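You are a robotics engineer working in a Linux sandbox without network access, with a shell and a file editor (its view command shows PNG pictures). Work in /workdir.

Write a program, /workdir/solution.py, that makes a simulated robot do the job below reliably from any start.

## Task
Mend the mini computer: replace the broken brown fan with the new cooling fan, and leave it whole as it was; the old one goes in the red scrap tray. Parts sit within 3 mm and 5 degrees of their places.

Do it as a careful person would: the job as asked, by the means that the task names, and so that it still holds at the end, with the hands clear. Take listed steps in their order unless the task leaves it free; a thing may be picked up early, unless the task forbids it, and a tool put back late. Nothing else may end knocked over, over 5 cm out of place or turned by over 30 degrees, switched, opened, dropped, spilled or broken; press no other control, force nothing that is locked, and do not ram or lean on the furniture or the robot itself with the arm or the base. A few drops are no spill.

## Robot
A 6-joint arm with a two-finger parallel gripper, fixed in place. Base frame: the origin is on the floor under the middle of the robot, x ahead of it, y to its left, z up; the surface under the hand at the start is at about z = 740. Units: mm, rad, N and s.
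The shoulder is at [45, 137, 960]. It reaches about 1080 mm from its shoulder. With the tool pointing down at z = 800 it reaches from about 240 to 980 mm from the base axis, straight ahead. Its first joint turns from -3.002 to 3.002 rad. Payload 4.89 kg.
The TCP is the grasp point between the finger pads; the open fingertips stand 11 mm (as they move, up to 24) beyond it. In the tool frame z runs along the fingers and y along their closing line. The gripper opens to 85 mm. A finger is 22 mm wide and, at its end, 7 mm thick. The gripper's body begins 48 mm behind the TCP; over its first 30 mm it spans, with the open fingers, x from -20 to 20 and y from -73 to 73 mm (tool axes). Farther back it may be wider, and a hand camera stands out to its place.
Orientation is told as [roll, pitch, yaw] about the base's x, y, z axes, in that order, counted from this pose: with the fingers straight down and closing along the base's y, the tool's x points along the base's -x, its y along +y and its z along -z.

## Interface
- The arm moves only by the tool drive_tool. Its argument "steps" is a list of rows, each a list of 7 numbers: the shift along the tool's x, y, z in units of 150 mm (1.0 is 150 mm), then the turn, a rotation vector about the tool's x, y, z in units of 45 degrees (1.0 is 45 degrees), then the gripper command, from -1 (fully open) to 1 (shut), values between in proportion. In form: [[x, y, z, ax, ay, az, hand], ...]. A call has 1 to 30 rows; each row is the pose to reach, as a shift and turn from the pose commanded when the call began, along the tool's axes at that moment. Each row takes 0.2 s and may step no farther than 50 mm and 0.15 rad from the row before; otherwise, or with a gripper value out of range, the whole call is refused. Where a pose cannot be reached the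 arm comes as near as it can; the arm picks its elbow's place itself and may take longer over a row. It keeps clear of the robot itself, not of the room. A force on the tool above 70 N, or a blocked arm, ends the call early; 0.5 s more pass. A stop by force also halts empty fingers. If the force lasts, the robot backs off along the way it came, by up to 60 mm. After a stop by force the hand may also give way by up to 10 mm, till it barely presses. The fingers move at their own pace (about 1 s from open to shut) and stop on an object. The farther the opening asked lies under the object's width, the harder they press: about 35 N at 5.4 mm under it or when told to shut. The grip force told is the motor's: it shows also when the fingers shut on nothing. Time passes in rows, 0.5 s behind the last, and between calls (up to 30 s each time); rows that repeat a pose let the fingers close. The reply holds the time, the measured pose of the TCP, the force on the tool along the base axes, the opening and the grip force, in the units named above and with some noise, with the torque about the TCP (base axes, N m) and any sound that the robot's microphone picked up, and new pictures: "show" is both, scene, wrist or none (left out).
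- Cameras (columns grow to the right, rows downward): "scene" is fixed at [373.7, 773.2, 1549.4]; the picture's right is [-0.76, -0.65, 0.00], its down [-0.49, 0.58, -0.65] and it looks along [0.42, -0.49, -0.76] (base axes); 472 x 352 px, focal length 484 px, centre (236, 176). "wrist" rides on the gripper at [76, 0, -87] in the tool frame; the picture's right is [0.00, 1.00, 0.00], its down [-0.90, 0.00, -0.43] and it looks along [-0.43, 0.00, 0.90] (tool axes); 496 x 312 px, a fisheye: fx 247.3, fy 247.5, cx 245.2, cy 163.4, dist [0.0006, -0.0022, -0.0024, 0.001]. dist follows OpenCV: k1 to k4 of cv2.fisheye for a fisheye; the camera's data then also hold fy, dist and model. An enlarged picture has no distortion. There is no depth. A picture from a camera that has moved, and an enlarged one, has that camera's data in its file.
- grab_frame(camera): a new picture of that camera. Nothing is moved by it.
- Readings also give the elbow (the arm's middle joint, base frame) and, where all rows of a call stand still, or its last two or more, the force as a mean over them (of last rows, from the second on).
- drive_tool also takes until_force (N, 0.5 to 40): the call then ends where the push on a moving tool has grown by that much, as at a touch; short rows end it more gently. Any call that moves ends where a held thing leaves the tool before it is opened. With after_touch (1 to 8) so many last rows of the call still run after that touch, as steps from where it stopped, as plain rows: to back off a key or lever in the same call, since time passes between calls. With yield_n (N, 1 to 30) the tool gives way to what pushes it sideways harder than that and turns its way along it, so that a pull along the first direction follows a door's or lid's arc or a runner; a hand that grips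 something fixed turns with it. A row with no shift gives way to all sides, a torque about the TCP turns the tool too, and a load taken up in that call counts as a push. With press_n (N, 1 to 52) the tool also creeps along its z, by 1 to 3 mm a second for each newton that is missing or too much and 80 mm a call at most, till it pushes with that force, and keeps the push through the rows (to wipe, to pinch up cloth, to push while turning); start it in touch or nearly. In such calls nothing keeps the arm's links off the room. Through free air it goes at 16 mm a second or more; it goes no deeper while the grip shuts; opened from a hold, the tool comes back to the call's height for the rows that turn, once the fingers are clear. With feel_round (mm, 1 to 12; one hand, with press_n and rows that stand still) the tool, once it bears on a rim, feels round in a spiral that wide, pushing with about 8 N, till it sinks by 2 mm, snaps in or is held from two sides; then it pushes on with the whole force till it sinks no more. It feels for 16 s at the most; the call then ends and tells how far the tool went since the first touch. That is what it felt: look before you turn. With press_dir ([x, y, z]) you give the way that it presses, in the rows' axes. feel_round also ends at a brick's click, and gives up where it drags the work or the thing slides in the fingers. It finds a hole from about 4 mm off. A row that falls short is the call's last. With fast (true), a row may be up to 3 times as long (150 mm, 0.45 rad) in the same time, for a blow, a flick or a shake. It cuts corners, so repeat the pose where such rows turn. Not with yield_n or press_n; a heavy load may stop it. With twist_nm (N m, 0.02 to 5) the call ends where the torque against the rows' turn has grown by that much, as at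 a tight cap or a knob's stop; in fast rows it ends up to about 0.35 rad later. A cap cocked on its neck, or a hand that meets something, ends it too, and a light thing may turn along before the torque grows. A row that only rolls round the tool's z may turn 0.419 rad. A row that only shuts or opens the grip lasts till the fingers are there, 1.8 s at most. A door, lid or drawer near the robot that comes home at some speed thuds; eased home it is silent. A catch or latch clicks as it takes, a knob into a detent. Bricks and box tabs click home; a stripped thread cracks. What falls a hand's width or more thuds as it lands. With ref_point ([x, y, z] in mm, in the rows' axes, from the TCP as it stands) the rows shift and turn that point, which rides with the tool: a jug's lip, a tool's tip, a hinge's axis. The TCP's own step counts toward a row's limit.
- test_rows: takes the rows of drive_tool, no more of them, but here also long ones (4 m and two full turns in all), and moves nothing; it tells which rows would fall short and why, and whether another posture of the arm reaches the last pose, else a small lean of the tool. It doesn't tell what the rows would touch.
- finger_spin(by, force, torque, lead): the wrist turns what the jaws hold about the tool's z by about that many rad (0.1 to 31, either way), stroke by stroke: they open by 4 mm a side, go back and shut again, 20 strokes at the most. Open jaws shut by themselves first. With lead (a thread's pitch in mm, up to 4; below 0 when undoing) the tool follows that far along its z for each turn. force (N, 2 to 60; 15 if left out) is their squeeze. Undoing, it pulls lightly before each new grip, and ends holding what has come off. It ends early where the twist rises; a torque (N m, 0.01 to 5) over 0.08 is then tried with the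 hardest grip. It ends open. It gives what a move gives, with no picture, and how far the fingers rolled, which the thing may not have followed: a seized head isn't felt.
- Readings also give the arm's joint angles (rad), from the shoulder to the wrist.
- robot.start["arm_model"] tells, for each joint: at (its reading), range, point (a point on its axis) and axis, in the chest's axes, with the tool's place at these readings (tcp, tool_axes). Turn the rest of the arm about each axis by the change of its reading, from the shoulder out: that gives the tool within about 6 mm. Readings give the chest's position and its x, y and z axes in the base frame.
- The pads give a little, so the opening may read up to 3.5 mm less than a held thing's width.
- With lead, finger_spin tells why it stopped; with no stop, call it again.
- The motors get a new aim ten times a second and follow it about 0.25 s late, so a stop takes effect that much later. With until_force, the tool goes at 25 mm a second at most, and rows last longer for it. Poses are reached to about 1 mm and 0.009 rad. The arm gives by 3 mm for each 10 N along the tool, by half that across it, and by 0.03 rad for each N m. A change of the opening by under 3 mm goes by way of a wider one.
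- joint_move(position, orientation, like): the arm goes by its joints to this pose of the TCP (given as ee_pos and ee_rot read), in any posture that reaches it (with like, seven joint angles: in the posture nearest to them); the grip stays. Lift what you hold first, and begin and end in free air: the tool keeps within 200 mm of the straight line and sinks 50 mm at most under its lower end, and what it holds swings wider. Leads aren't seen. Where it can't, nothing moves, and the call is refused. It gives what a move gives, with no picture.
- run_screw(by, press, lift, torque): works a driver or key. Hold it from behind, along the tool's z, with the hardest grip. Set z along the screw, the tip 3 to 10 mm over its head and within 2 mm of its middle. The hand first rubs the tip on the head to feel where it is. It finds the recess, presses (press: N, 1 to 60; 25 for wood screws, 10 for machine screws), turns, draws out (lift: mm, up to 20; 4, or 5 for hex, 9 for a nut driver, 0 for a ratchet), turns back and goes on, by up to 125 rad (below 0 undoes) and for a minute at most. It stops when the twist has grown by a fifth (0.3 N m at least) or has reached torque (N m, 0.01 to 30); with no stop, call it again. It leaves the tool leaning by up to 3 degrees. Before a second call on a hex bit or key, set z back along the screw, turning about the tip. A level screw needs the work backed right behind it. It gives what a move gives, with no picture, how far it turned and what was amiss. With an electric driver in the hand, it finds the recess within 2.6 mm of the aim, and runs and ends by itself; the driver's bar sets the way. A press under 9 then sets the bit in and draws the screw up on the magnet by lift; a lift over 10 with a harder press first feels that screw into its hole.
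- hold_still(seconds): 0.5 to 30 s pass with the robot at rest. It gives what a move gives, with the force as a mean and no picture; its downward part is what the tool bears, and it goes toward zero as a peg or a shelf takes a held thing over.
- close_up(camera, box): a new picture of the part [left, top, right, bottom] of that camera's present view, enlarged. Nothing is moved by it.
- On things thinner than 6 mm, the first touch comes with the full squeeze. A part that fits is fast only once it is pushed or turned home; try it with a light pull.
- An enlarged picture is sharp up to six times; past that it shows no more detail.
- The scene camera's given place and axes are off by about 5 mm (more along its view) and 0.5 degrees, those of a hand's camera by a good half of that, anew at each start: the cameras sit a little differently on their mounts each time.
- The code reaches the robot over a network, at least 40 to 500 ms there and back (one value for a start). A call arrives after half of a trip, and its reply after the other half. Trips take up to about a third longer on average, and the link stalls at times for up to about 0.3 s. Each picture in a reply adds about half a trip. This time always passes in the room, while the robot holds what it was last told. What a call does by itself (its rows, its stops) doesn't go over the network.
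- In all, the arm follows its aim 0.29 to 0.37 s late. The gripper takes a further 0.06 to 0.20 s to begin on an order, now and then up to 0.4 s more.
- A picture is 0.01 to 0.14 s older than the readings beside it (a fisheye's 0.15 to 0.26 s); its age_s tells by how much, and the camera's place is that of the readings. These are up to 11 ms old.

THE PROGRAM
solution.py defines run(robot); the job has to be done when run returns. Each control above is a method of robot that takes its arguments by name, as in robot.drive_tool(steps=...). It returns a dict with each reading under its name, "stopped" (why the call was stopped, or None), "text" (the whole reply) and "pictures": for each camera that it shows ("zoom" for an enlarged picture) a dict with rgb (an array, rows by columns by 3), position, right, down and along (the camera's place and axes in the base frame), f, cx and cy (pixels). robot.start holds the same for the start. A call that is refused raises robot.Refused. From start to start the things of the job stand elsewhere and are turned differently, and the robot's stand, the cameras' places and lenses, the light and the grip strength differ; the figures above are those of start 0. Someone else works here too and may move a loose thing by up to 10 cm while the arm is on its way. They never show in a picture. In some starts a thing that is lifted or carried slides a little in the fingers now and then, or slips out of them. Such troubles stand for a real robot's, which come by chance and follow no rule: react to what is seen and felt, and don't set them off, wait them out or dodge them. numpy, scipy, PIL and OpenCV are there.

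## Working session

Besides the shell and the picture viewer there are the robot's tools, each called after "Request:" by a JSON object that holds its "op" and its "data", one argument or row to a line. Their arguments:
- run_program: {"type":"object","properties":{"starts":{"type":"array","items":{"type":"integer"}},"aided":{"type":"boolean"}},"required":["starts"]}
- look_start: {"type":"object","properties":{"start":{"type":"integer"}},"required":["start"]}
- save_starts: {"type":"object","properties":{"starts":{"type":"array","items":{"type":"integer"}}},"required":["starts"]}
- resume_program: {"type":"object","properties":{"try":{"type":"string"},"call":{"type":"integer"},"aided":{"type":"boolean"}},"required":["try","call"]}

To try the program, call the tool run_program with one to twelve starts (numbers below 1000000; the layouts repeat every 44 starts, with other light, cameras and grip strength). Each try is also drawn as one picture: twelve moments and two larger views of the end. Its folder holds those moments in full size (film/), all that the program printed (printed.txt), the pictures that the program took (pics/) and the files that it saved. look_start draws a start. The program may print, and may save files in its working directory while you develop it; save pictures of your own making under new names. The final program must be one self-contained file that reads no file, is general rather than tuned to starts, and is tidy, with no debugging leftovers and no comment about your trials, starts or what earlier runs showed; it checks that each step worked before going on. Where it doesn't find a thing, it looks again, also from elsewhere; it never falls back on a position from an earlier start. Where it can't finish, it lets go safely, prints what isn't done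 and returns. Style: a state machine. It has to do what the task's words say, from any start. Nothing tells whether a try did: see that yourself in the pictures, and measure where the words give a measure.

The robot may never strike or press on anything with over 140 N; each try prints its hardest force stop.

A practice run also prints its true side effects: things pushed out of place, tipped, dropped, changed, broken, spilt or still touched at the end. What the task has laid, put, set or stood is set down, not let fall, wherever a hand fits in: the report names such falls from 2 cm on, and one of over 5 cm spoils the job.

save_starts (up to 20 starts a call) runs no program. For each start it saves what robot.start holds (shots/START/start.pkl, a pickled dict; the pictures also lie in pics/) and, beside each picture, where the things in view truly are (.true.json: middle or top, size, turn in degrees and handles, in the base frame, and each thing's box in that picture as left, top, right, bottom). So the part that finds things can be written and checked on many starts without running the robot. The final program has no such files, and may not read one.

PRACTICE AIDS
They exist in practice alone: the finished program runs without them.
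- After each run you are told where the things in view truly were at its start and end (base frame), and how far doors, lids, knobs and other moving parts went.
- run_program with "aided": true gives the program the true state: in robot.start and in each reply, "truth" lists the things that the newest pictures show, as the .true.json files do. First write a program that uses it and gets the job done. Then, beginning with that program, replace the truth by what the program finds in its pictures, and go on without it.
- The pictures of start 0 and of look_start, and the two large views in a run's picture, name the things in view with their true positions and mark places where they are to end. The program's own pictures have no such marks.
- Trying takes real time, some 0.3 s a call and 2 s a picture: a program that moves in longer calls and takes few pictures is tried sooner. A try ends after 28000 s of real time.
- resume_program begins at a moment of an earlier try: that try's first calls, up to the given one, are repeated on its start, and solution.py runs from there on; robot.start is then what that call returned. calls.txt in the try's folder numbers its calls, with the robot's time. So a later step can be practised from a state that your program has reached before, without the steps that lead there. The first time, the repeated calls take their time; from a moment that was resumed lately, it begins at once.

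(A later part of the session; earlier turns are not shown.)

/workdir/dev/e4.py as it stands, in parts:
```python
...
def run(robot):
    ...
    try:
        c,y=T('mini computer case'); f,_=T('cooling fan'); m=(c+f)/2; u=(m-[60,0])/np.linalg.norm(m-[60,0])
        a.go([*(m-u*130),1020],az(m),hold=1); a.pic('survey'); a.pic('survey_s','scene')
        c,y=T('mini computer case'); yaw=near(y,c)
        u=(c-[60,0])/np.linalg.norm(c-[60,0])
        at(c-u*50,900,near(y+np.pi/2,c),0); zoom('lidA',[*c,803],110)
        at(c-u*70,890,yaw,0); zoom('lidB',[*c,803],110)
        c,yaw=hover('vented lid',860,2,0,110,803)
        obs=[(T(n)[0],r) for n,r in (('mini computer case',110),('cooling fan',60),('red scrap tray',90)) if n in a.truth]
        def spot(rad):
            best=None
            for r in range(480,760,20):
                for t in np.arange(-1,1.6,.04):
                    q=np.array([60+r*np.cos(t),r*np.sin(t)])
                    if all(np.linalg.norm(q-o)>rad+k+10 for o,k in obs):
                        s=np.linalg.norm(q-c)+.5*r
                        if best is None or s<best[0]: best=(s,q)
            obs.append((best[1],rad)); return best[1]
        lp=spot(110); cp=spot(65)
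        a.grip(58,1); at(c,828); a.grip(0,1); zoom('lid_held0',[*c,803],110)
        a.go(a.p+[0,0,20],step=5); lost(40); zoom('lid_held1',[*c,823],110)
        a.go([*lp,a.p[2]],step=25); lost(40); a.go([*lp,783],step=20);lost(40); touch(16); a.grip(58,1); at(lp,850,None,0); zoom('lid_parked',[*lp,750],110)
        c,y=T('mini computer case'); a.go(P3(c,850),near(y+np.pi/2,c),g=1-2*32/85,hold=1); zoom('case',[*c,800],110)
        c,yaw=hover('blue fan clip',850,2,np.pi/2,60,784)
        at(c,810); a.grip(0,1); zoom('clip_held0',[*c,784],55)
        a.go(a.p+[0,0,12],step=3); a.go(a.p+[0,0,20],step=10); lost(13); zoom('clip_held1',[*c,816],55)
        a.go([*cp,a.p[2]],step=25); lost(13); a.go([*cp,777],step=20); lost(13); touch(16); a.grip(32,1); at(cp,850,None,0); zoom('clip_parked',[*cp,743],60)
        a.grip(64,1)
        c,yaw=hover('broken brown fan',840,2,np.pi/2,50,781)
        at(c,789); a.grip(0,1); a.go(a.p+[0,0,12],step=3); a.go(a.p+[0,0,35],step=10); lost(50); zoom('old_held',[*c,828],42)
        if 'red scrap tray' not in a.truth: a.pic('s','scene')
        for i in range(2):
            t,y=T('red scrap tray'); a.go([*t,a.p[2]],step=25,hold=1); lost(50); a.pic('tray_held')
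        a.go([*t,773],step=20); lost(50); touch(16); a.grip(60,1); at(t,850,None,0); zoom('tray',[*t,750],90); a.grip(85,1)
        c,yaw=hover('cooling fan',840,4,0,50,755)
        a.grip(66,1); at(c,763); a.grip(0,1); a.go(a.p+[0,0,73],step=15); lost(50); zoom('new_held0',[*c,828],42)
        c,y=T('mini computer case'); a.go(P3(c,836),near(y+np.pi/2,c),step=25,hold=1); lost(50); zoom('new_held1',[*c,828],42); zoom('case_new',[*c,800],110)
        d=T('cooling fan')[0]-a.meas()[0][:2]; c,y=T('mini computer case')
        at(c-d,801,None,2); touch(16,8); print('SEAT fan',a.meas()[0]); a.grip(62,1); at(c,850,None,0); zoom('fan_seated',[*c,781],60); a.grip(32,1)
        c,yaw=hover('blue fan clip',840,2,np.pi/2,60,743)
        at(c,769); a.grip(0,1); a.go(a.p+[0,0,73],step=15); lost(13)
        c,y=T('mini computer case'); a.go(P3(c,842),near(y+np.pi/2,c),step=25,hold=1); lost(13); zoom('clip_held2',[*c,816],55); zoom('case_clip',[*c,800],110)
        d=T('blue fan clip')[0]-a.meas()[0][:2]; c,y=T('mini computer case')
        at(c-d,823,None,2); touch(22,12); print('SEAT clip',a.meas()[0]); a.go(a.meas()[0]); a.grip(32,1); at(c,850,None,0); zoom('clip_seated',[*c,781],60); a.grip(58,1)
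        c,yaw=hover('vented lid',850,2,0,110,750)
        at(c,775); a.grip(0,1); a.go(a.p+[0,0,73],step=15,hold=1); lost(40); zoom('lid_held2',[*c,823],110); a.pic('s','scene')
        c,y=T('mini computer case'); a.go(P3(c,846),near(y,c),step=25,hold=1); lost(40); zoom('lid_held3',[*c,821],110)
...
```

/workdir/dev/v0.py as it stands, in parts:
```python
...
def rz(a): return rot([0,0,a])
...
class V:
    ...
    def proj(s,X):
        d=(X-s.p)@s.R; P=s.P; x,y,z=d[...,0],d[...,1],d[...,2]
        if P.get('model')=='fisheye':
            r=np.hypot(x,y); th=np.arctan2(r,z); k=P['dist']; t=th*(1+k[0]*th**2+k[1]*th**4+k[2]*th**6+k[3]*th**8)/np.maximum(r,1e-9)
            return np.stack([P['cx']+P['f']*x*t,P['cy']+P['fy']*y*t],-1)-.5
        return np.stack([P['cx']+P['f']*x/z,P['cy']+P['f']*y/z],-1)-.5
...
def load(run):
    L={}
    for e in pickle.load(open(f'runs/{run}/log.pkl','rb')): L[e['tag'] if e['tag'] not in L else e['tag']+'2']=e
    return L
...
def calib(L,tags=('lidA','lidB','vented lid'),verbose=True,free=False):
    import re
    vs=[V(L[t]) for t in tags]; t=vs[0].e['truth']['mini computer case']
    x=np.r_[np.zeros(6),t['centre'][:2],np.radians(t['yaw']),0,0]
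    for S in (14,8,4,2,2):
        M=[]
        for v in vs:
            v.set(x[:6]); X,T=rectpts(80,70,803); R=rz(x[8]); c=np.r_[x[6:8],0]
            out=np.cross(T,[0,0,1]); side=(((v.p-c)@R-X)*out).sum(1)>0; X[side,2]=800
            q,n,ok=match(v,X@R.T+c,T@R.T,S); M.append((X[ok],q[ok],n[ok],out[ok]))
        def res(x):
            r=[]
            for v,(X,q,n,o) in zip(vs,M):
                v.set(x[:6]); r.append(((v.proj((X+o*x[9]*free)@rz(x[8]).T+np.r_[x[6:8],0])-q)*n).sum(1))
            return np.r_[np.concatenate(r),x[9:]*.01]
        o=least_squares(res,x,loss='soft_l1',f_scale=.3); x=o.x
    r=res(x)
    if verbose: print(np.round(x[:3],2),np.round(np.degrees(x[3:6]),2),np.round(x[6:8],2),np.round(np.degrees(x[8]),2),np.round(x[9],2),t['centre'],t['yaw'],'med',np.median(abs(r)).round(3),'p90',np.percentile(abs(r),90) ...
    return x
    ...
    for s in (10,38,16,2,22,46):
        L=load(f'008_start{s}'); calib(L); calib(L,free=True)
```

View /workdir/dev/s.png

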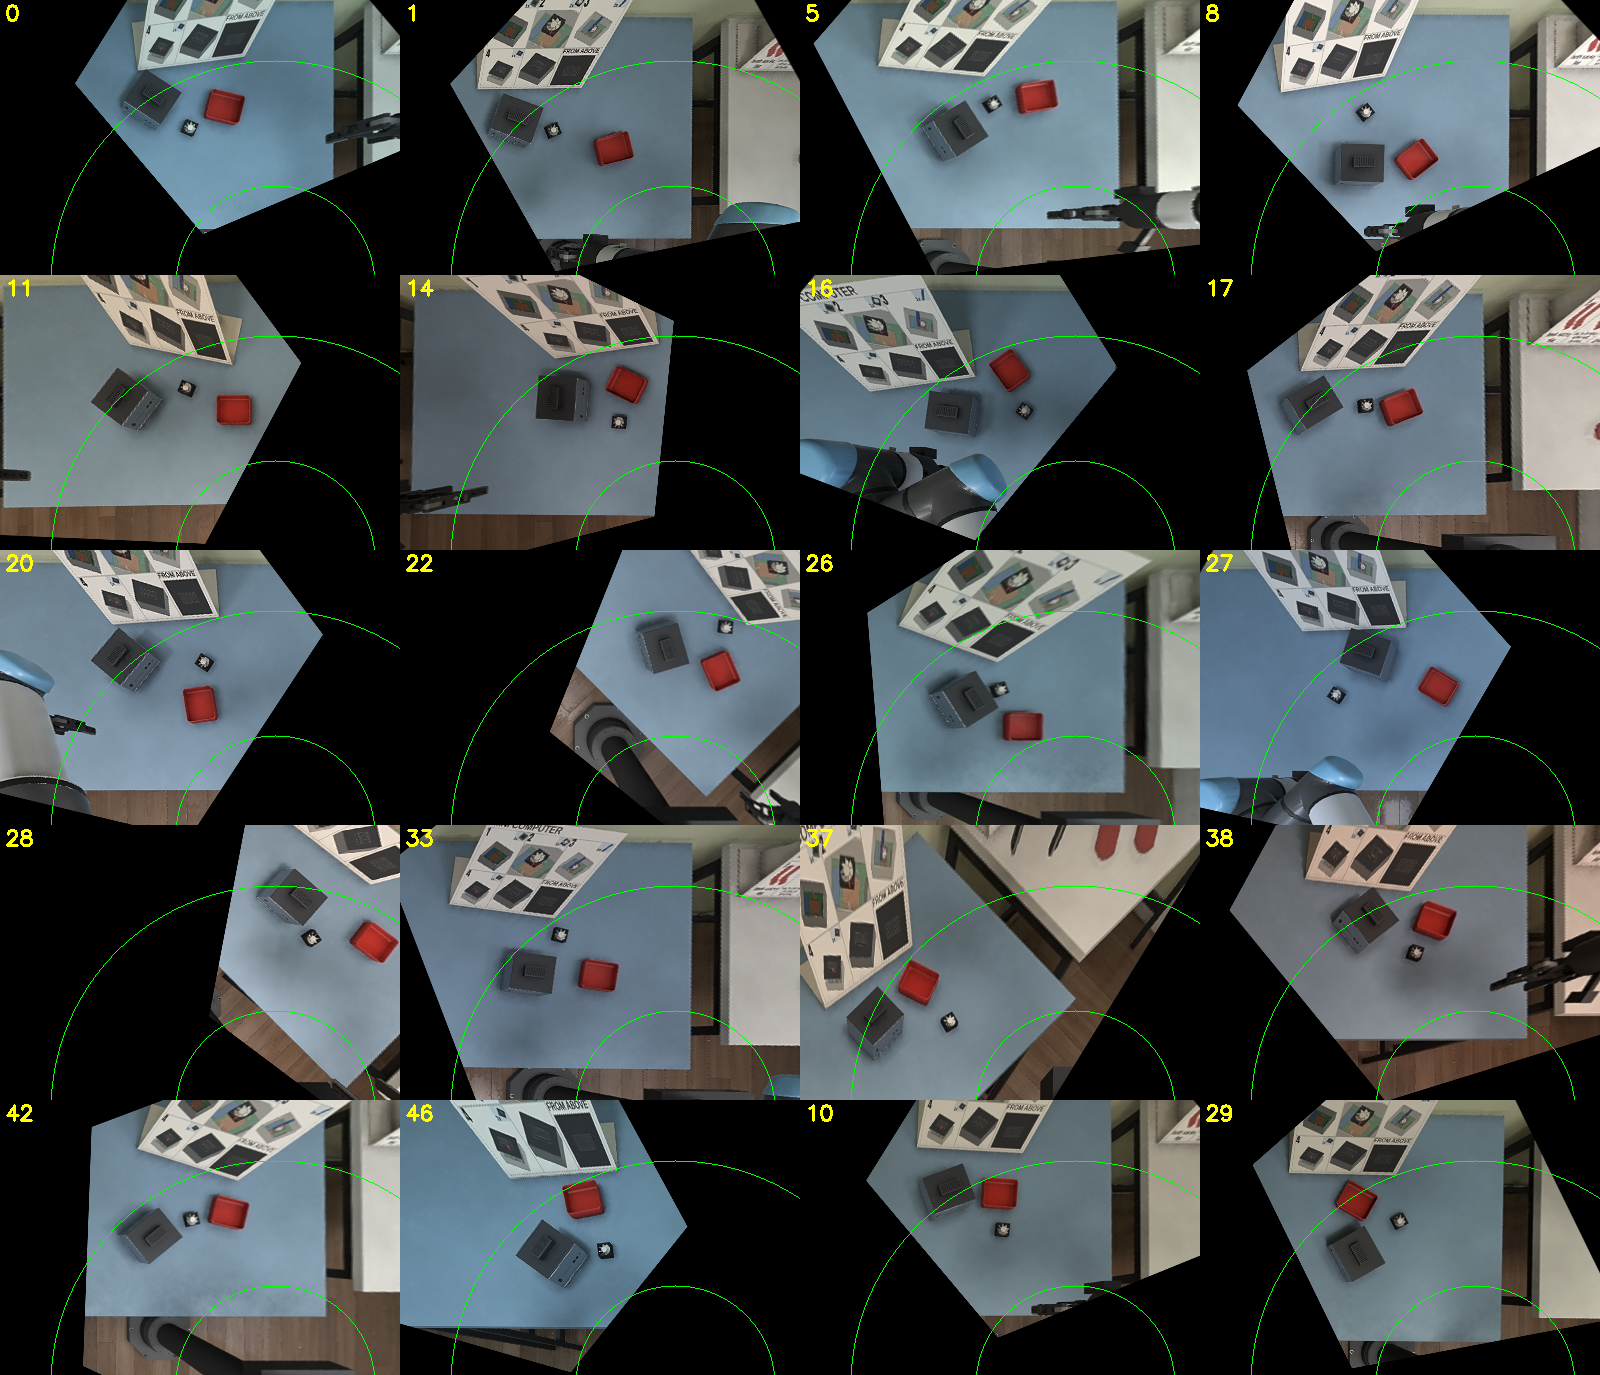

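```bash
cd /workdir && cat > dev/logsheet.py <<'E'
import sys,pickle,cv2,numpy as np
run=sys.argv[1]; cols=int(sys.argv[2]); sc=float(sys.argv[3]); pats=sys.argv[4:]
ims=[]
for r in run.split(','):
  for e in pickle.load(open(f'runs/{r}/log.pkl','rb')):
    if (pats and e['tag'] in pats) or (not pats and not e['tag'].endswith('_w')):
        im=cv2.resize(e['P']['rgb'][:,:,::-1],None,fx=sc,fy=sc,interpolation=cv2.INTER_AREA if sc<1 else cv2.INTER_CUBIC).copy()
        cv2.putText(im,r[-7:]+' '+e['tag'],(3,12),0,0.45,(0,255,255),1); ims.append(im)
h=max(i.shape[0] for i in ims); w=max(i.shape[1] for i in ims)
S=np.zeros(((len(ims)+cols-1)//cols*h,cols*w,3),np.uint8)
for k,im in enumerate(ims): S[k//cols*h:k//cols*h+im.shape[0],k%cols*w:k%cols*w+im.shape[1]]=im
cv2.imwrite('dev/s.png',S)
E
python3 dev/logsheet.py 008_start10 6 0.6
```

```text
(no output)
```

View /workdir/dev/s.png

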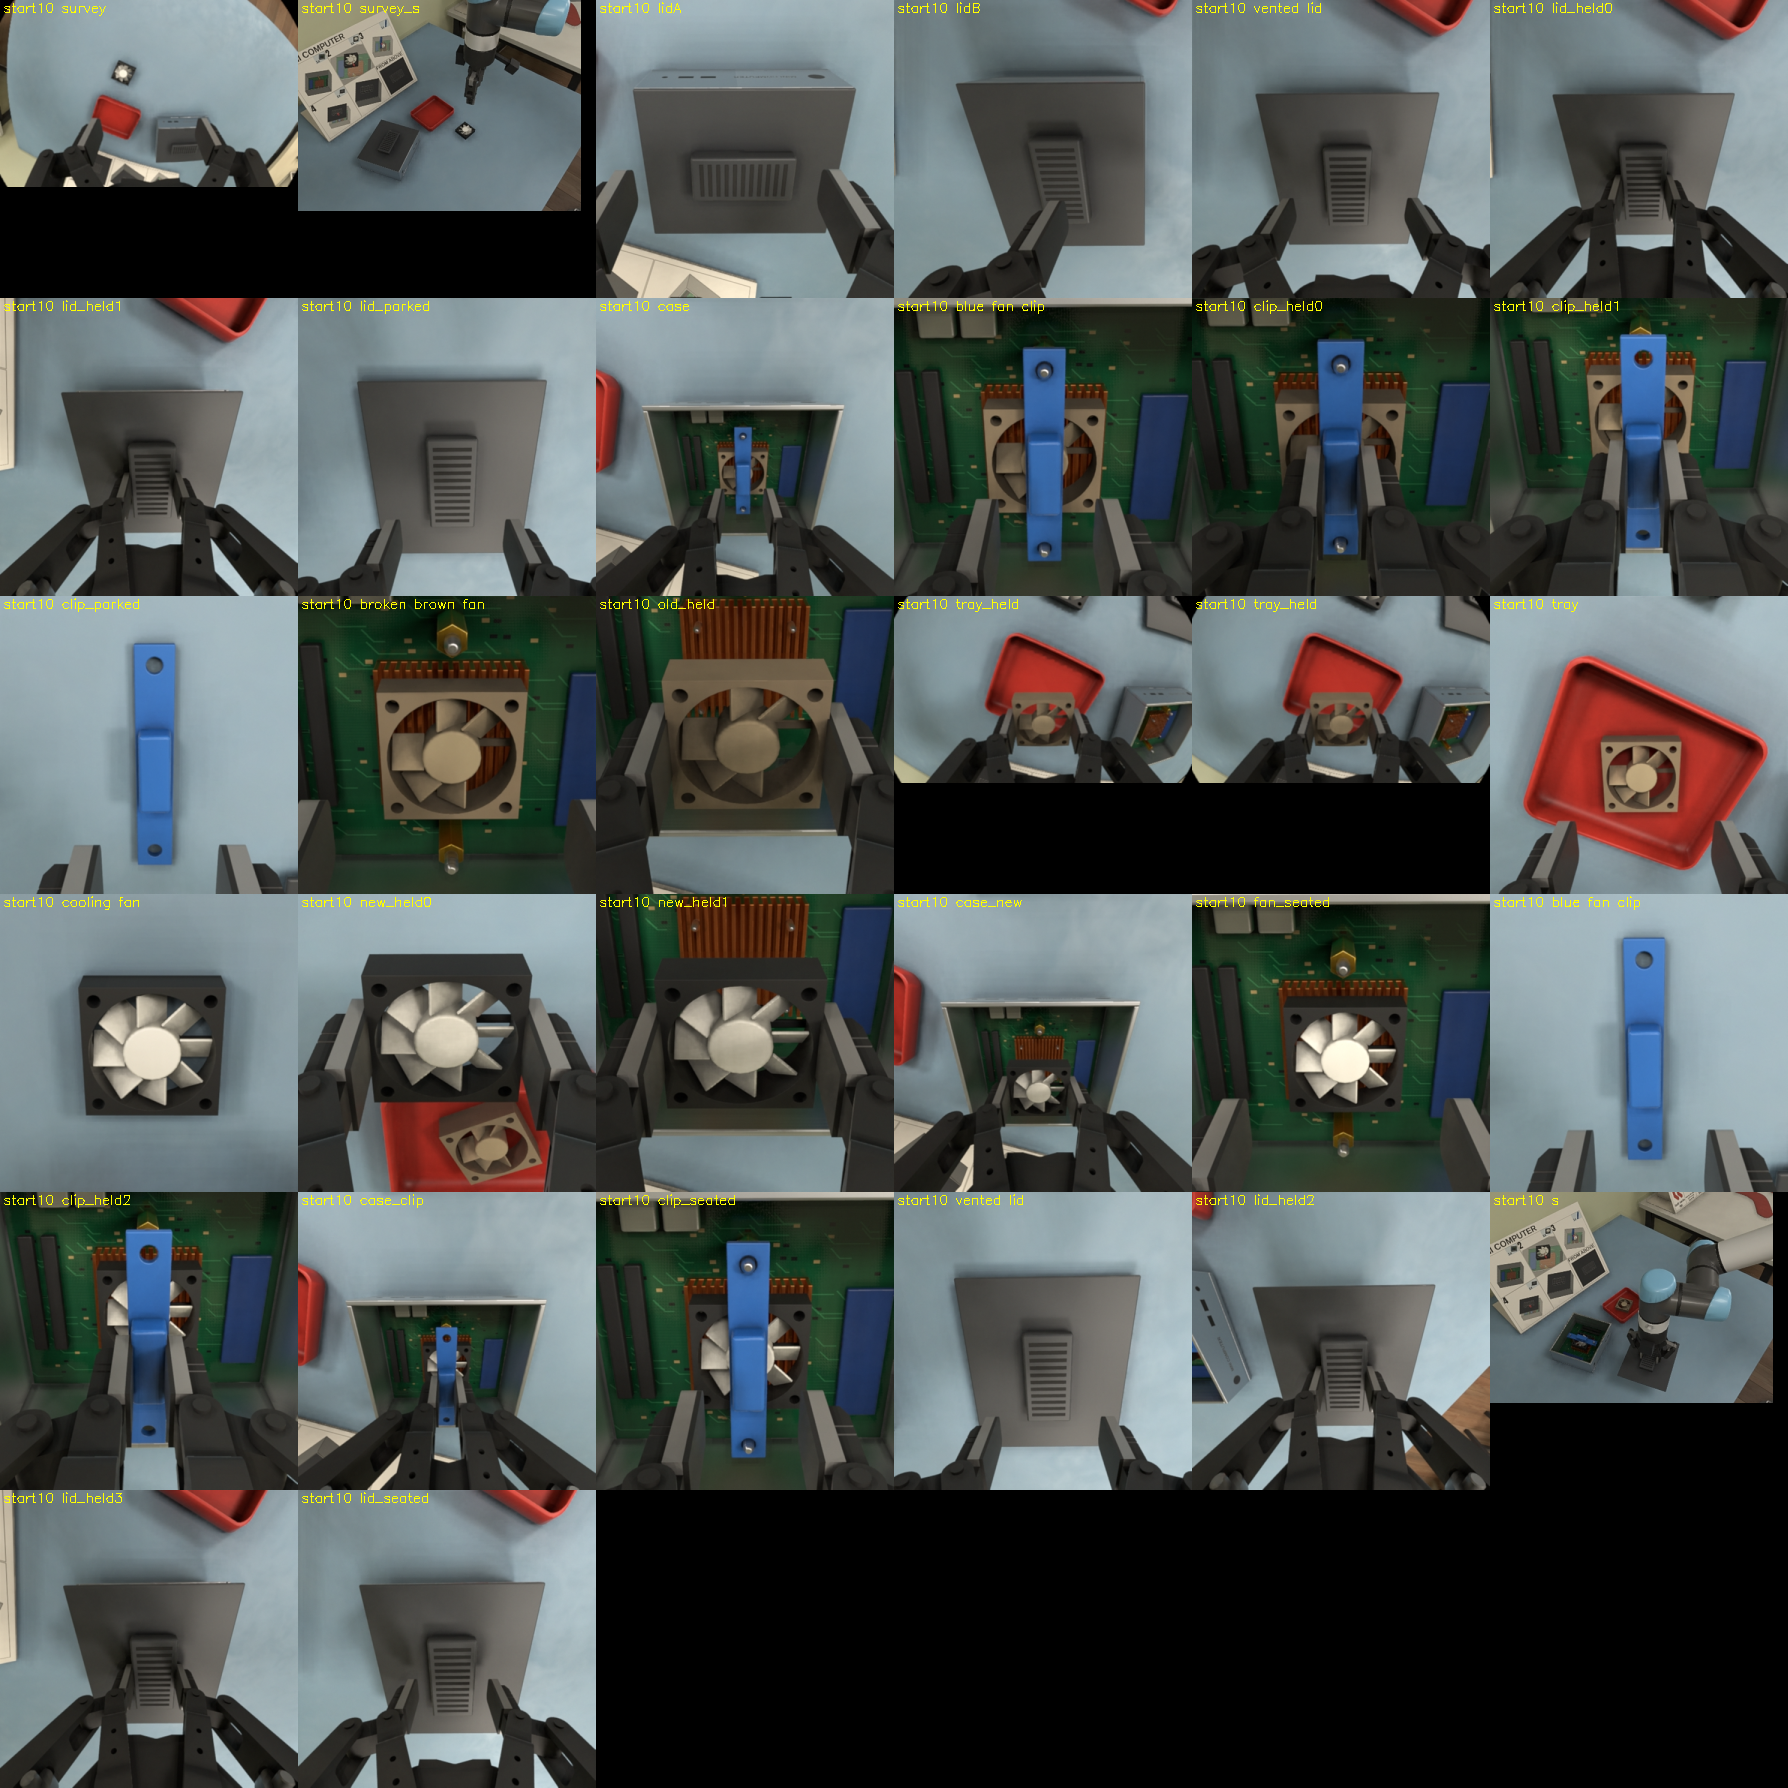

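```bash
cd /workdir && python3 - <<'E'
import pickle,numpy as np,json,glob
for i in range(0,48,2):
    s=pickle.load(open(f'shots/{i}/start.pkl','rb'))
    print(i,s['ee_pos'],s['ee_rot'],np.round(s['joint angles'],2).tolist(),s['chest position'],np.round(s['pictures']['scene']['position']).tolist(),round(s['pictures']['scene']['f']),round(s['pictures']['wrist']['f']))
print(s.keys()); print(s['arm_model']); print({k:v for k,v in s['pictures']['wrist'].items() if k!='rgb'})
E
sed -n 1,12p runs/008_start22/calls.txt | cut -c1-200; tail -8 runs/008_start22/printed.txt | cut -c1-250
```

```text
0 [528.8, 185.6, 1097.1] [0.0, 0.0, 0.0] [0.11, -0.01, 0.0, 1.7, 1.69, 1.57, 0.11] [0.2, 0.0, 960.0] [374.0, 773.0, 1549.0] 484 247
2 [571.8, 163.5, 1059.0] [0.0, 0.0, 0.0] [0.06, 0.09, 0.0, 1.7, 1.78, 1.57, 0.06] [0.1, 0.1, 960.0] [346.0, 848.0, 1544.0] 444 247
4 [293.1, 505.0, 1046.6] [0.0, 0.0, 0.0] [0.9, 0.14, 0.0, 1.67, 1.81, 1.57, 0.9] [0.0, -0.1, 959.9] [476.0, 971.0, 1565.0] 424 247
6 [558.7, -45.3, 1084.6] [0.0, 0.0, 0.0] [-0.36, -0.01, 0.0, 1.73, 1.72, 1.57, -0.36] [0.1, -0.1, 960.0] [424.0, 788.0, 1590.0] 462 247
8 [263.5, 548.8, 1028.0] [0.0, 0.0, 0.0] [0.98, 0.22, 0.0, 1.62, 1.84, 1.57, 0.98] [0.1, -0.1, 959.7] [255.0, 921.0, 1551.0] 484 247
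10 [359.0, 369.3, 1061.7] [0.0, 0.0, 0.0] [0.6, -0.06, 0.0, 1.84, 1.78, 1.57, 0.6] [0.1, 0.0, 959.9] [353.0, 826.0, 1572.0] 484 247
12 [303.8, 551.0, 1044.2] [0.0, 0.0, 0.0] [0.93, 0.25, 0.0, 1.54, 1.79, 1.57, 0.93] [-0.1, 0.0, 959.8] [343.0, 796.0, 1556.0] 484 247
14 [432.4, 422.8, 1019.2] [0.0, 0.0, 0.0] [0.61, 0.17, 0.0, 1.7, 1.87, 1.57, 0.61] [-0.0, 0.0, 960.1] [594.0, -281.0, 1480.0] 453 247
16 [396.5, 329.4, 1014.7] [0.0, 0.0, 0.0] [0.48, -0.04, 0.0, 1.95, 1.9, 1.57, 0.48] [-0.1, -0.1, 959.9] [386.0, -5.0, 1556.0] 401 247
18 [433.4, 299.1, 1087.3] [0.0, 0.0, 0.0] [0.39, -0.07, 0.0, 1.78, 1.71, 1.57, 0.39] [0.1, 0.1, 960.1] [425.0, 840.0, 1556.0] 484 247
20 [397.7, 484.9, 994.6] [0.0, 0.0, 0.0] [0.73, 0.26, 0.0, 1.66, 1.92, 1.57, 0.73] [0.1, -0.2, 960.0] [185.0, -334.0, 1683.0] 484 247
22 [433.1, -100.4, 1006.8] [0.0, 0.0, 0.0] [-0.62, -0.26, 0.0, 2.15, 1.89, 1.57, -0.62] [0.0, 0.0, 959.9] [1126.0, 670.0, 1855.0] 484 247
24 [627.0, 27.7, 1076.2] [0.0, -0.002, 0.0] [-0.19, 0.15, 0.0, 1.58, 1.73, 1.57, -0.19] [0.1, -0.1, 960.1] [356.0, 1040.0, 1420.0] 422 247
26 [147.4, 511.9, 1084.3] [0.0, 0.0, 0.0] [1.14, 0.03, 0.0, 1.69, 1.72, 1.57, 1.14] [0.1, -0.1, 959.9] [467.0, 1172.0, 1424.0] 364 247
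28 [541.2, 146.6, 1071.4] [0.0, 0.0, 0.0] [0.03, -0.0, 0.0, 1.76, 1.75, 1.57, 0.03] [-0.0, -0.1, 960.0] [938.0, 637.0, 1394.0] 407 247
30 [529.9, 170.2, 1040.1] [0.0, 0.0, 0.0] [0.08, 0.01, 0.0, 1.83, 1.84, 1.57, 0.08] [0.1, 0.1, 960.0] [218.0, 692.0, 1540.0] 414 247
32 [521.6, 204.7, 1038.7] [0.0, 0.0, 0.0] [0.15, 0.02, 0.0, 1.82, 1.84, 1.57, 0.15] [-0.1, -0.0, 959.9] [185.0, 808.0, 1503.0] 484 247
34 [363.9, 332.5, 1093.7] [0.0, 0.0, 0.0] [0.53, -0.14, 0.0, 1.83, 1.69, 1.57, 0.53] [0.1, -0.2, 960.1] [-17.0, 981.0, 1756.0] 484 247
36 [559.6, 30.9, 1057.2] [0.0, 0.0, 0.0] [-0.21, 0.0, 0.0, 1.79, 1.79, 1.57, -0.21] [-0.1, -0.0, 960.0] [287.0, 816.0, 1455.0] 466 247
38 [393.0, 282.5, 1025.4] [0.0, 0.002, 0.0] [0.39, -0.14, 0.0, 2.0, 1.86, 1.57, 0.39] [-0.0, 0.0, 959.8] [77.0, 1164.0, 1609.0] 484 247
40 [488.8, 422.0, 1088.9] [0.0, 0.0, 0.0] [0.55, 0.23, 0.0, 1.45, 1.68, 1.57, 0.55] [0.0, 0.1, 960.0] [482.0, 959.0, 1450.0] 484 247
42 [199.7, 406.5, 1016.6] [0.0, 0.0, 0.0] [0.92, -0.15, 0.0, 2.04, 1.88, 1.57, 0.92] [0.1, 0.1, 960.0] [625.0, 1006.0, 1550.0] 380 247
44 [625.2, 128.2, 1096.7] [0.0, 0.0, 0.0] [-0.01, 0.18, 0.0, 1.5, 1.67, 1.57, -0.01] [0.1, 0.1, 960.0] [477.0, 838.0, 1527.0] 484 247
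46 [121.3, 436.2, 1064.2] [0.0, 0.0, 0.0] [1.12, -0.15, 0.0, 1.92, 1.76, 1.57, 1.12] [-0.1, -0.0, 960.1] [82.0, -217.0, 1370.0] 484 247
dict_keys(['stopped', 'text', 'time', 'ee_pos', 'ee_rot', 'wrist_force', 'moment', 'opening', 'grasp_force', 'joint angles', 'elbow', 'chest position', 'chest axes', 'pictures', 'arm_model'])
{'at': [1.1219, -0.15429, 0.0, 1.91393, 1.75947, 1.5708, 1.1219], 'range': [[-2.96706, 2.96706], [-1.65806, 1.95477], [0.0, 0.0], [0.03491, 2.86234], [-1.15192, 4.76475], [-2.96706, 2.96706], [-3.05433, 3.05433]], 'point': [[60.0, 0.0, 0.0], [-64.3, 59.9, 0.0], [-64.3, 59.9, 0.0], [25.3, -55.8, 419.9], [192.4, 291.0, 346.4], [78.0, 346.2, 346.4], [121.4, 436.2, 246.4]], 'axis': [[0.0, 0.0, 1.0], [-0.9009, 0.434, 0.0], [0.0, 0.0, 0.0], [-0.9009, 0.434, 0.0], [0.9009, -0.434, 0.0], [-0.434, -0.9009, 0.0001], [0.0, -0.0001, -1.0]], 'slides': [False, False, False, False, False, False, False], 'tcp': [121.4, 436.2, 104.3], 'tool_axes': [[-1.0, 0.0, 0.0], [0.0, 1.0, -0.0001], [0.0, -0.0001, -1.0]]}
{'position': array([  45.5,  436. , 1151.4]), 'right': array([-1.e-04,  1.e+00,  9.e-04]), 'down': array([ 9.026e-01, -2.000e-04,  4.304e-01]), 'along': array([ 4.304e-01,  9.000e-04, -9.026e-01]), 'f': 247.3, 'cx': 245.2, 'cy': 163.4, 'fy': 247.5, 'dist': array([ 0.0006, -0.0022, -0.0024,  0.001 ]), 'model': 'fisheye', 'age_s': 0.212}
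1 2.6 s drive_tool
2 2.8 s grab_frame
3 3.2 s grab_frame
4 6.0 s drive_tool
5 6.2 s grab_frame
6 6.5 s close_up
7 10.1 s drive_tool
8 10.3 s grab_frame
9 10.8 s close_up
10 12.4 s drive_tool
11 12.6 s grab_frame
12 12.9 s close_up
t 94.8 cmd [ 888.4 -198.1  763.5] pos [888.0, -198.5, 762.7] [0.004, 0.005, -0.091] F [0.0, 0.5, -0.2] M [-0.01, 0.03, 0.0] o 49.7 27.9 |   [0.06, 0.07, 0.1]
t 96.7 cmd [ 888.4 -198.1  836.5] pos [888.1, -198.7, 835.5] [0.004, 0.005, -0.091] F [-0.4, 0.9, 0.4] M [0.01, 0.03, -0.02] o 49.7 27.6 |   
new_held0 {'mini compu': ([818.0, 67.0, 770.0], -163.0, 0), 'cooling fa': ([888.0, -199.0, 813.0], 85.0, 1), 'vented lid': ([578.0, 41.0, 752.0], -163.0, 0), 'red scrap ': ([717.0, -174.0, 752.0], -156.0, 0), 'broken bro': ([718.0, -174.0, 751.0], -1
t 99.3 cmd [818.  67. 836.] pos [860.9, -93.1, 836.2] [0.0, 0.0, -0.562] F [0.8, 0.7, -1.2] M [0.05, 0.0, 0.01] o 13.3 1.0 | stopped in row 7: the held thing left the tool; th  
LOST
t 102.3 cmd [860.9 -93.1 836.2] pos [861.6, -95.8, 836.5] [0.002, 0.0, -0.546] F [0.0, -0.2, -0.7] M [0.0, 0.01, 0.04] o 85.2 0.1 |   [0.05, 0.0, -0.04]
t 103.8 cmd [860.9 -93.1 900. ] pos [862.0, -95.0, 901.0] [0.002, 0.0, -0.546] F [-0.6, 0.1, -1.0] M [-0.03, 0.01, -0.02] o 85.2 0.1 |   
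t 104.8 cmd [859.8 -91.2 899. ] pos [860.9, -93.7, 899.1] [0.002, 0.0, -0.546] F [-0.5, 0.3, -0.5] M [0.01, 0.0, -0.01] o 85.2 0.1 |   
```

```bash
cd /workdir && python3 dev/logsheet.py 008_start10,008_start38,008_start16,008_start2 4 0.9 'blue fan clip' 'broken brown fan' 'cooling fan' case
```

```text
(no output)
```

View /workdir/dev/s.png

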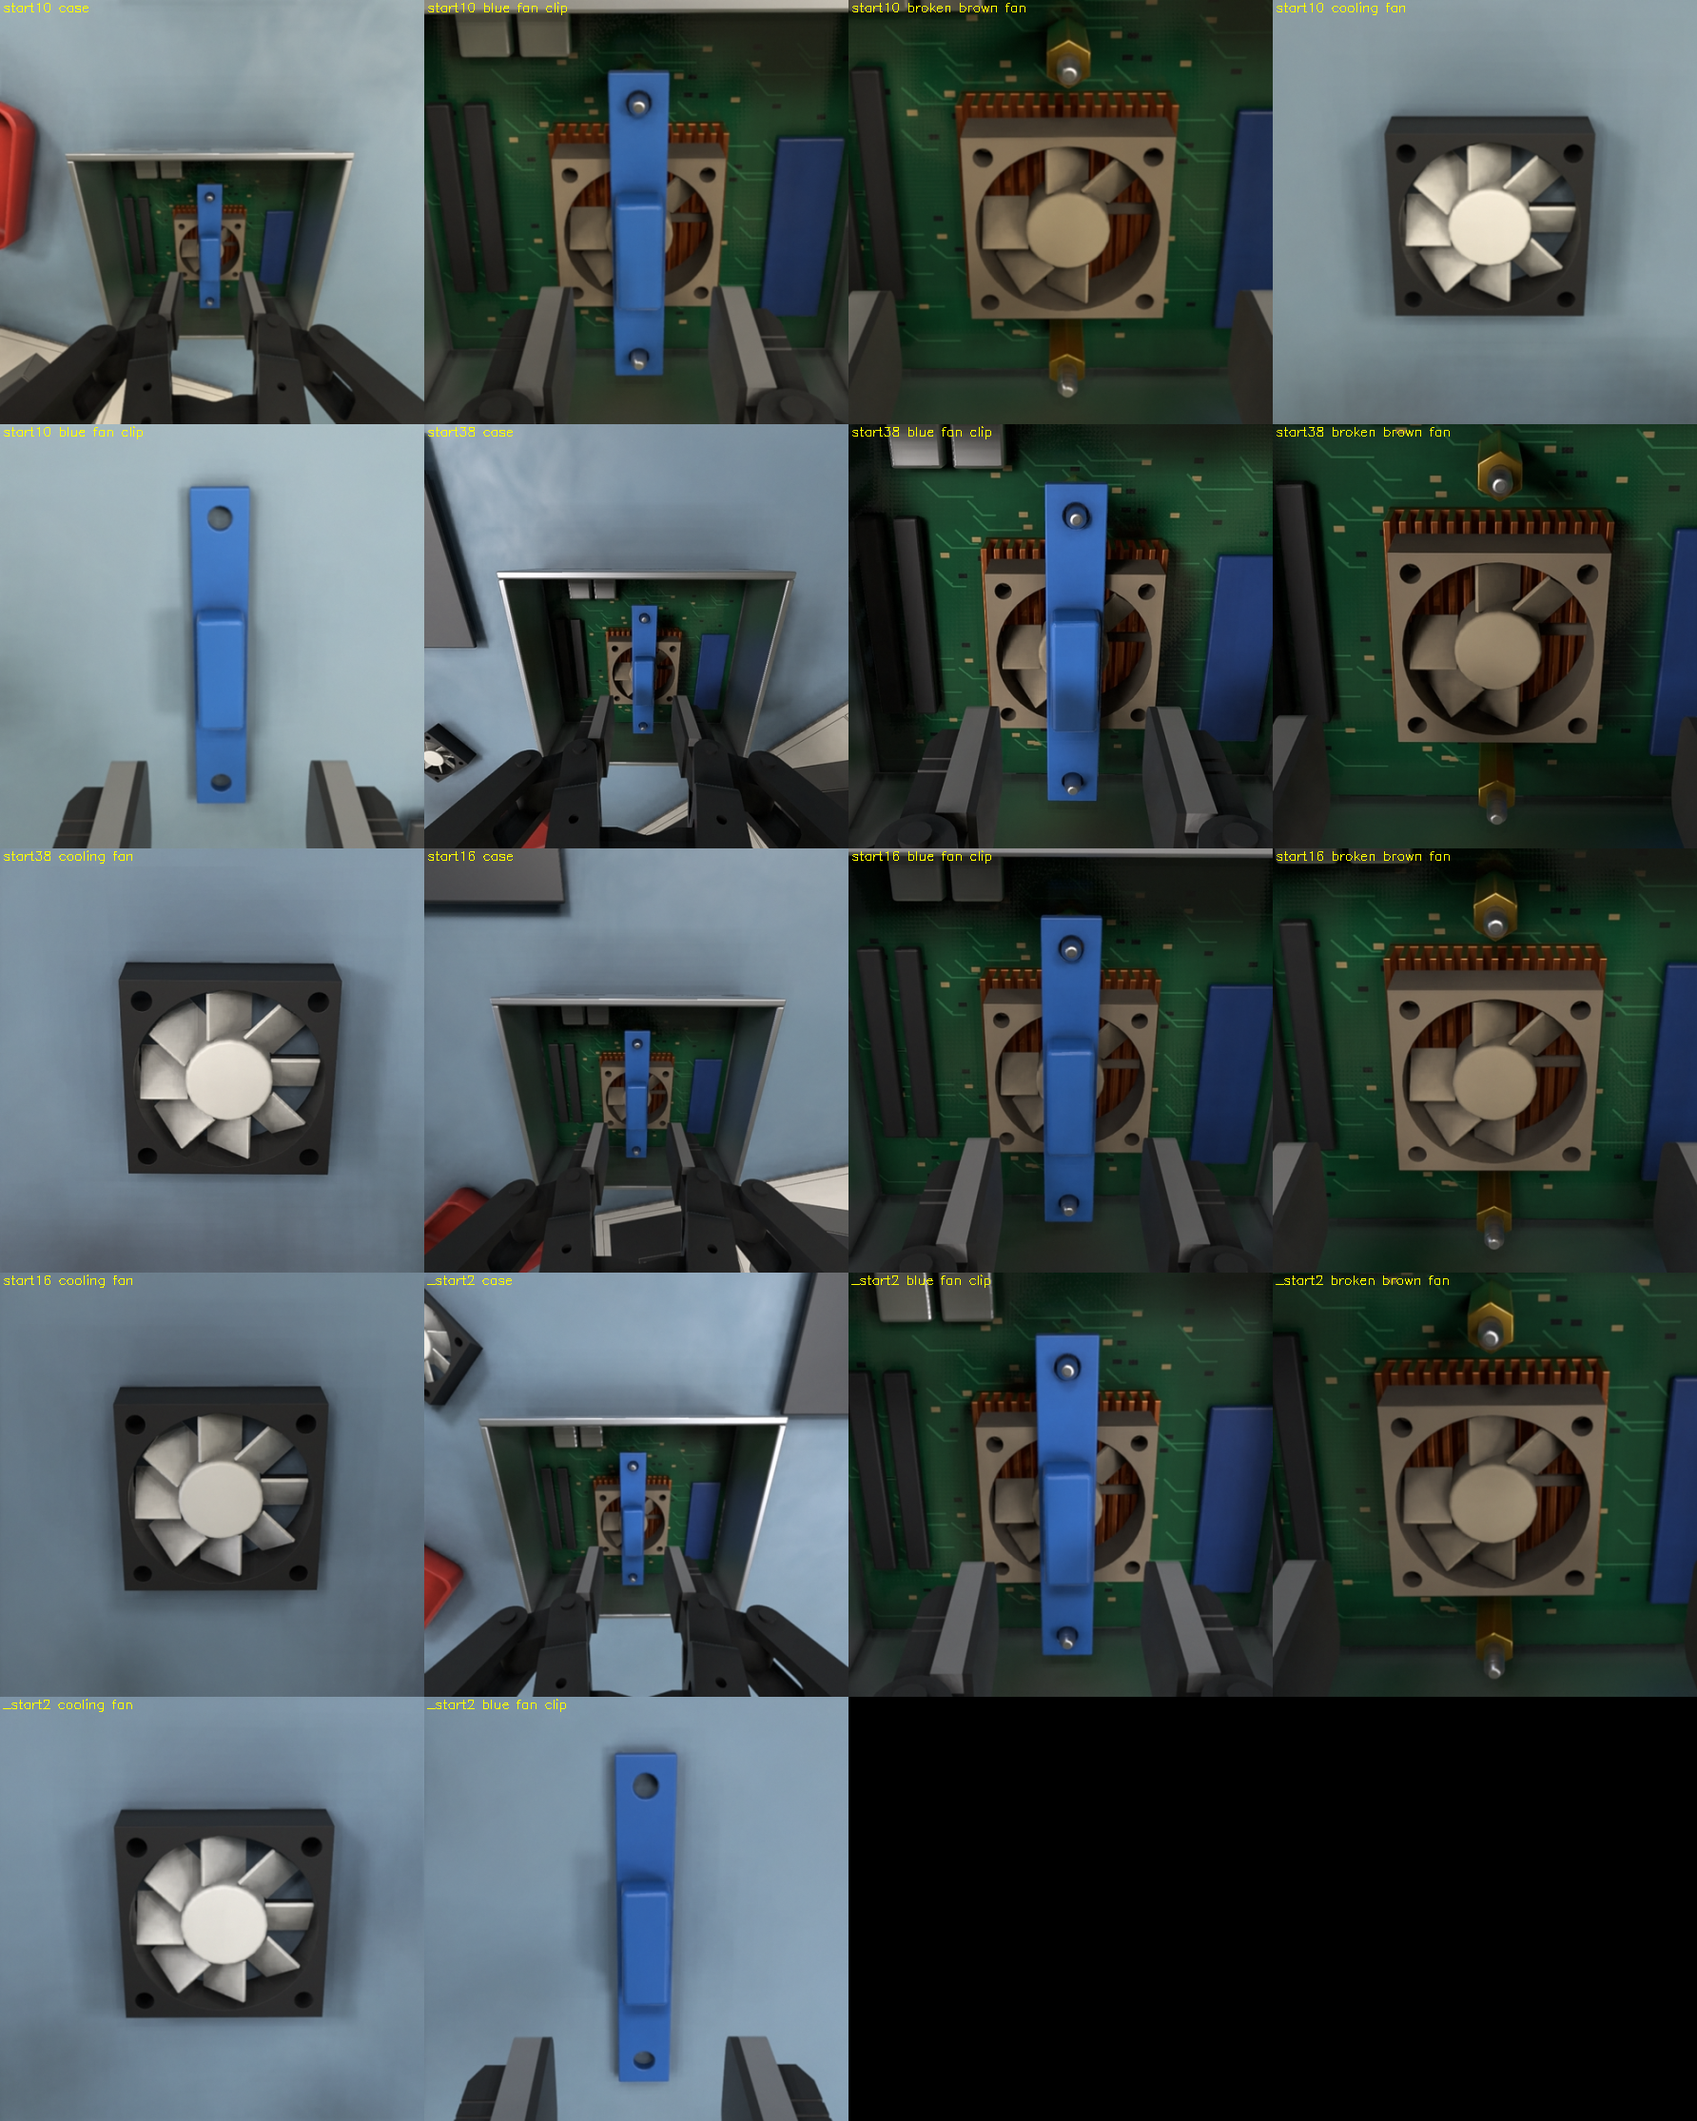

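```bash
cd /workdir && cat > dev/col.py <<'E'
import sys; sys.path.insert(0,'dev')
from v0 import *
import json,glob
import matplotlib; matplotlib.use('Agg'); import matplotlib.pyplot as plt
D={}
def samp(v,X):
    u=v.proj(np.array(X,float)); H,W=v.im.shape[:2]; ok=(u>1).all(1)&(u[:,0]<W-2)&(u[:,1]<H-2)
    u=u[ok].round().astype(int); return v.im[u[:,1],u[:,0]]
def loc(t,pts):
    return np.array(pts,float)@rz(np.radians(t['yaw'])).T+[*t['centre'][:2],0]
def table(v):
    g=np.mgrid[400:850:10,-200:600:10].reshape(2,-1).T; c=samp(v,np.c_[g,np.full(len(g),740)]); return np.median(c,0)
def add(k,c,tb):
    if len(c): D.setdefault(k,[]).append(np.log((c+4)/(tb+4)))
rs=np.random.default_rng(0)
def box(hx,hy,z,n=30,c=(0,0)): return np.c_[rs.uniform(-hx,hx,n)+c[0],rs.uniform(-hy,hy,n)+c[1],np.full(n,z)]
for s in (10,38,16,2,22,46):
    L=load(f'008_start{s}'); tb=table(V(L['survey'])); print(s,tb)
    for tag,name,k,pts in [('lidA','vented lid','lid',box(70,60,803)),('lid_parked','vented lid','lid',box(60,30,750)),('blue fan clip','blue fan clip','clip',box(3,35,784)),('clip_parked','blue fan clip','clip',box(3,35,743)),('clip_held1','blue fan clip','clip',box(3,35,816)),
        ('broken brown fan','broken brown fan','tan',box(6,6,781)),('old_held','broken brown fan','tan',box(6,6,828)),('tray','broken brown fan','tan',box(6,6,759)),('cooling fan','cooling fan','white',box(6,6,755)),('new_held1','cooling fan','white',box(6,6,828)),('fan_seated','cooling fan','white',box(6,6,781)),
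        ('cooling fan','cooling fan','black',box(1,1,755,c=(22,15))),('cooling fan','cooling fan','blade',box(3,3,751,c=(11,11))),('tray','red scrap tray','red',box(8,40,744,c=(45,0))),('blue fan clip','mini computer case','ssd',box(4,15,750,c=(-55,0))),('blue fan clip','mini computer case','pcb',box(4,30,748,c=(36,0))),('new_held1','mini computer case','copper',box(20,10,766,c=(0,15))),
        ('clip_parked','blue fan clip','table',box(10,45,740,c=(25,0))),('lid_parked','vented lid','table',box(10,70,740,c=(95,0))),('lid_parked','vented lid','table',box(10,70,740,c=(-95,0))),('cooling fan','cooling fan','table',box(25,5,740,c=(0,35)))]:
        if tag in L: add(k,samp(V(L[tag]),loc(L[tag]['truth'][name],pts)),tb)
S=D; D={}
for i in range(48):
    s=pickle.load(open(f'shots/{i}/start.pkl','rb')); v=V(dict(P=s['pictures']['scene'])); tb=table(v)
    T={t['name']:t for t in json.load(open(glob.glob(f'shots/{i}/pics/*scene.true.json')[0]))['things'] if 'centre' in t}
    for name,k,pts in [('vented lid','lid',box(50,40,803)),('red scrap tray','red',box(40,30,744)),('cooling fan','white',box(14,14,755))]:
        if name in T: add(k,samp(v,loc(T[name],pts)),tb)
    add('table',samp(v,box(100,200,740,c=(480,150))),tb)
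f,ax=plt.subplots(2,2,figsize=(14,11))
for r,d in enumerate((S,D)):
    for k,c in d.items():
        c=np.vstack(c); a=c[:,0]-c[:,2]; b=c[:,1]-(c[:,0]+c[:,2])/2; l=c.mean(1)
        ax[r,0].plot(a,b,'.',ms=3,label=k); ax[r,1].plot(a,l,'.',ms=3)
        print(r,k,np.percentile(a,[3,50,97]).round(2),np.percentile(b,[3,50,97]).round(2),np.percentile(l,[3,50,97]).round(2))
    ax[r,0].legend(markerscale=4); ax[r,0].grid(); ax[r,1].grid()
plt.tight_layout(); plt.savefig('dev/s.png',dpi=90)
E
python3 dev/col.py
```

```text
Traceback (most recent call last):
  File "/workdir/dev/col.py", line 4, in <module>
    import matplotlib; matplotlib.use('Agg'); import matplotlib.pyplot as plt
    ^^^^^^^^^^^^^^^^^
ModuleNotFoundError: No module named 'matplotlib'
```

```bash
cd /workdir && sed -i '/matplotlib/d; /plt\./d; /ax\[r/d' dev/col.py && python3 dev/col.py
```

```text
10 [141. 157. 162.]
38 [128. 147. 161.]
16 [110. 127. 141.]
2 [125. 147. 164.]
22 [132.  147.  162.5]
46 [ 99. 121. 135.]
0 lid [0.15 0.2  0.27] [-0.05 -0.03 -0.  ] [-1.35 -0.82 -0.36]
0 clip [-1.22 -0.92 -0.55] [-0.04  0.02  0.08] [-1.19 -0.44 -0.24]
0 tan [0.51 0.54 0.57] [0.01 0.02 0.04] [-0.7  -0.17  0.04]
0 white [0.26 0.3  0.32] [-0.02 -0.01  0.01] [-0.07  0.39  0.59]
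0 black [-0.09  0.24  0.29] [-0.04 -0.02  0.06] [-2.19 -1.07 -0.91]
0 blade [0.27 0.29 0.33] [-0.02 -0.01  0.01] [-0.49  0.05  0.4 ]
0 red [1.31 1.46 1.62] [-0.57 -0.52 -0.48] [-1.21 -0.88 -0.6 ]
0 ssd [-0.87 -0.76 -0.62] [-0.14 -0.11 -0.07] [-1.03 -0.88 -0.7 ]
0 pcb [-0.36 -0.07  0.31] [0.14 0.54 0.74] [-1.68 -1.19 -0.69]
0 copper [0.2  0.28 1.38] [-0.05 -0.02  0.06] [-1.65 -1.07  0.14]
0 table [-0.07 -0.02  0.52] [-0.05  0.    0.02] [-1.13 -0.07  0.24]
1 lid [0.14 0.2  0.26] [-0.06 -0.03  0.  ] [-1.52 -0.85 -0.56]
1 red [1.39 1.58 1.7 ] [-0.59 -0.55 -0.49] [-0.93 -0.69 -0.55]
1 white [-0.03  0.3   0.4 ] [-0.03 -0.01  0.06] [-2.45  0.09  0.53]
1 table [-0.03 -0.01  0.29] [-0.03  0.    0.02] [-0.61  0.06  0.22]
```

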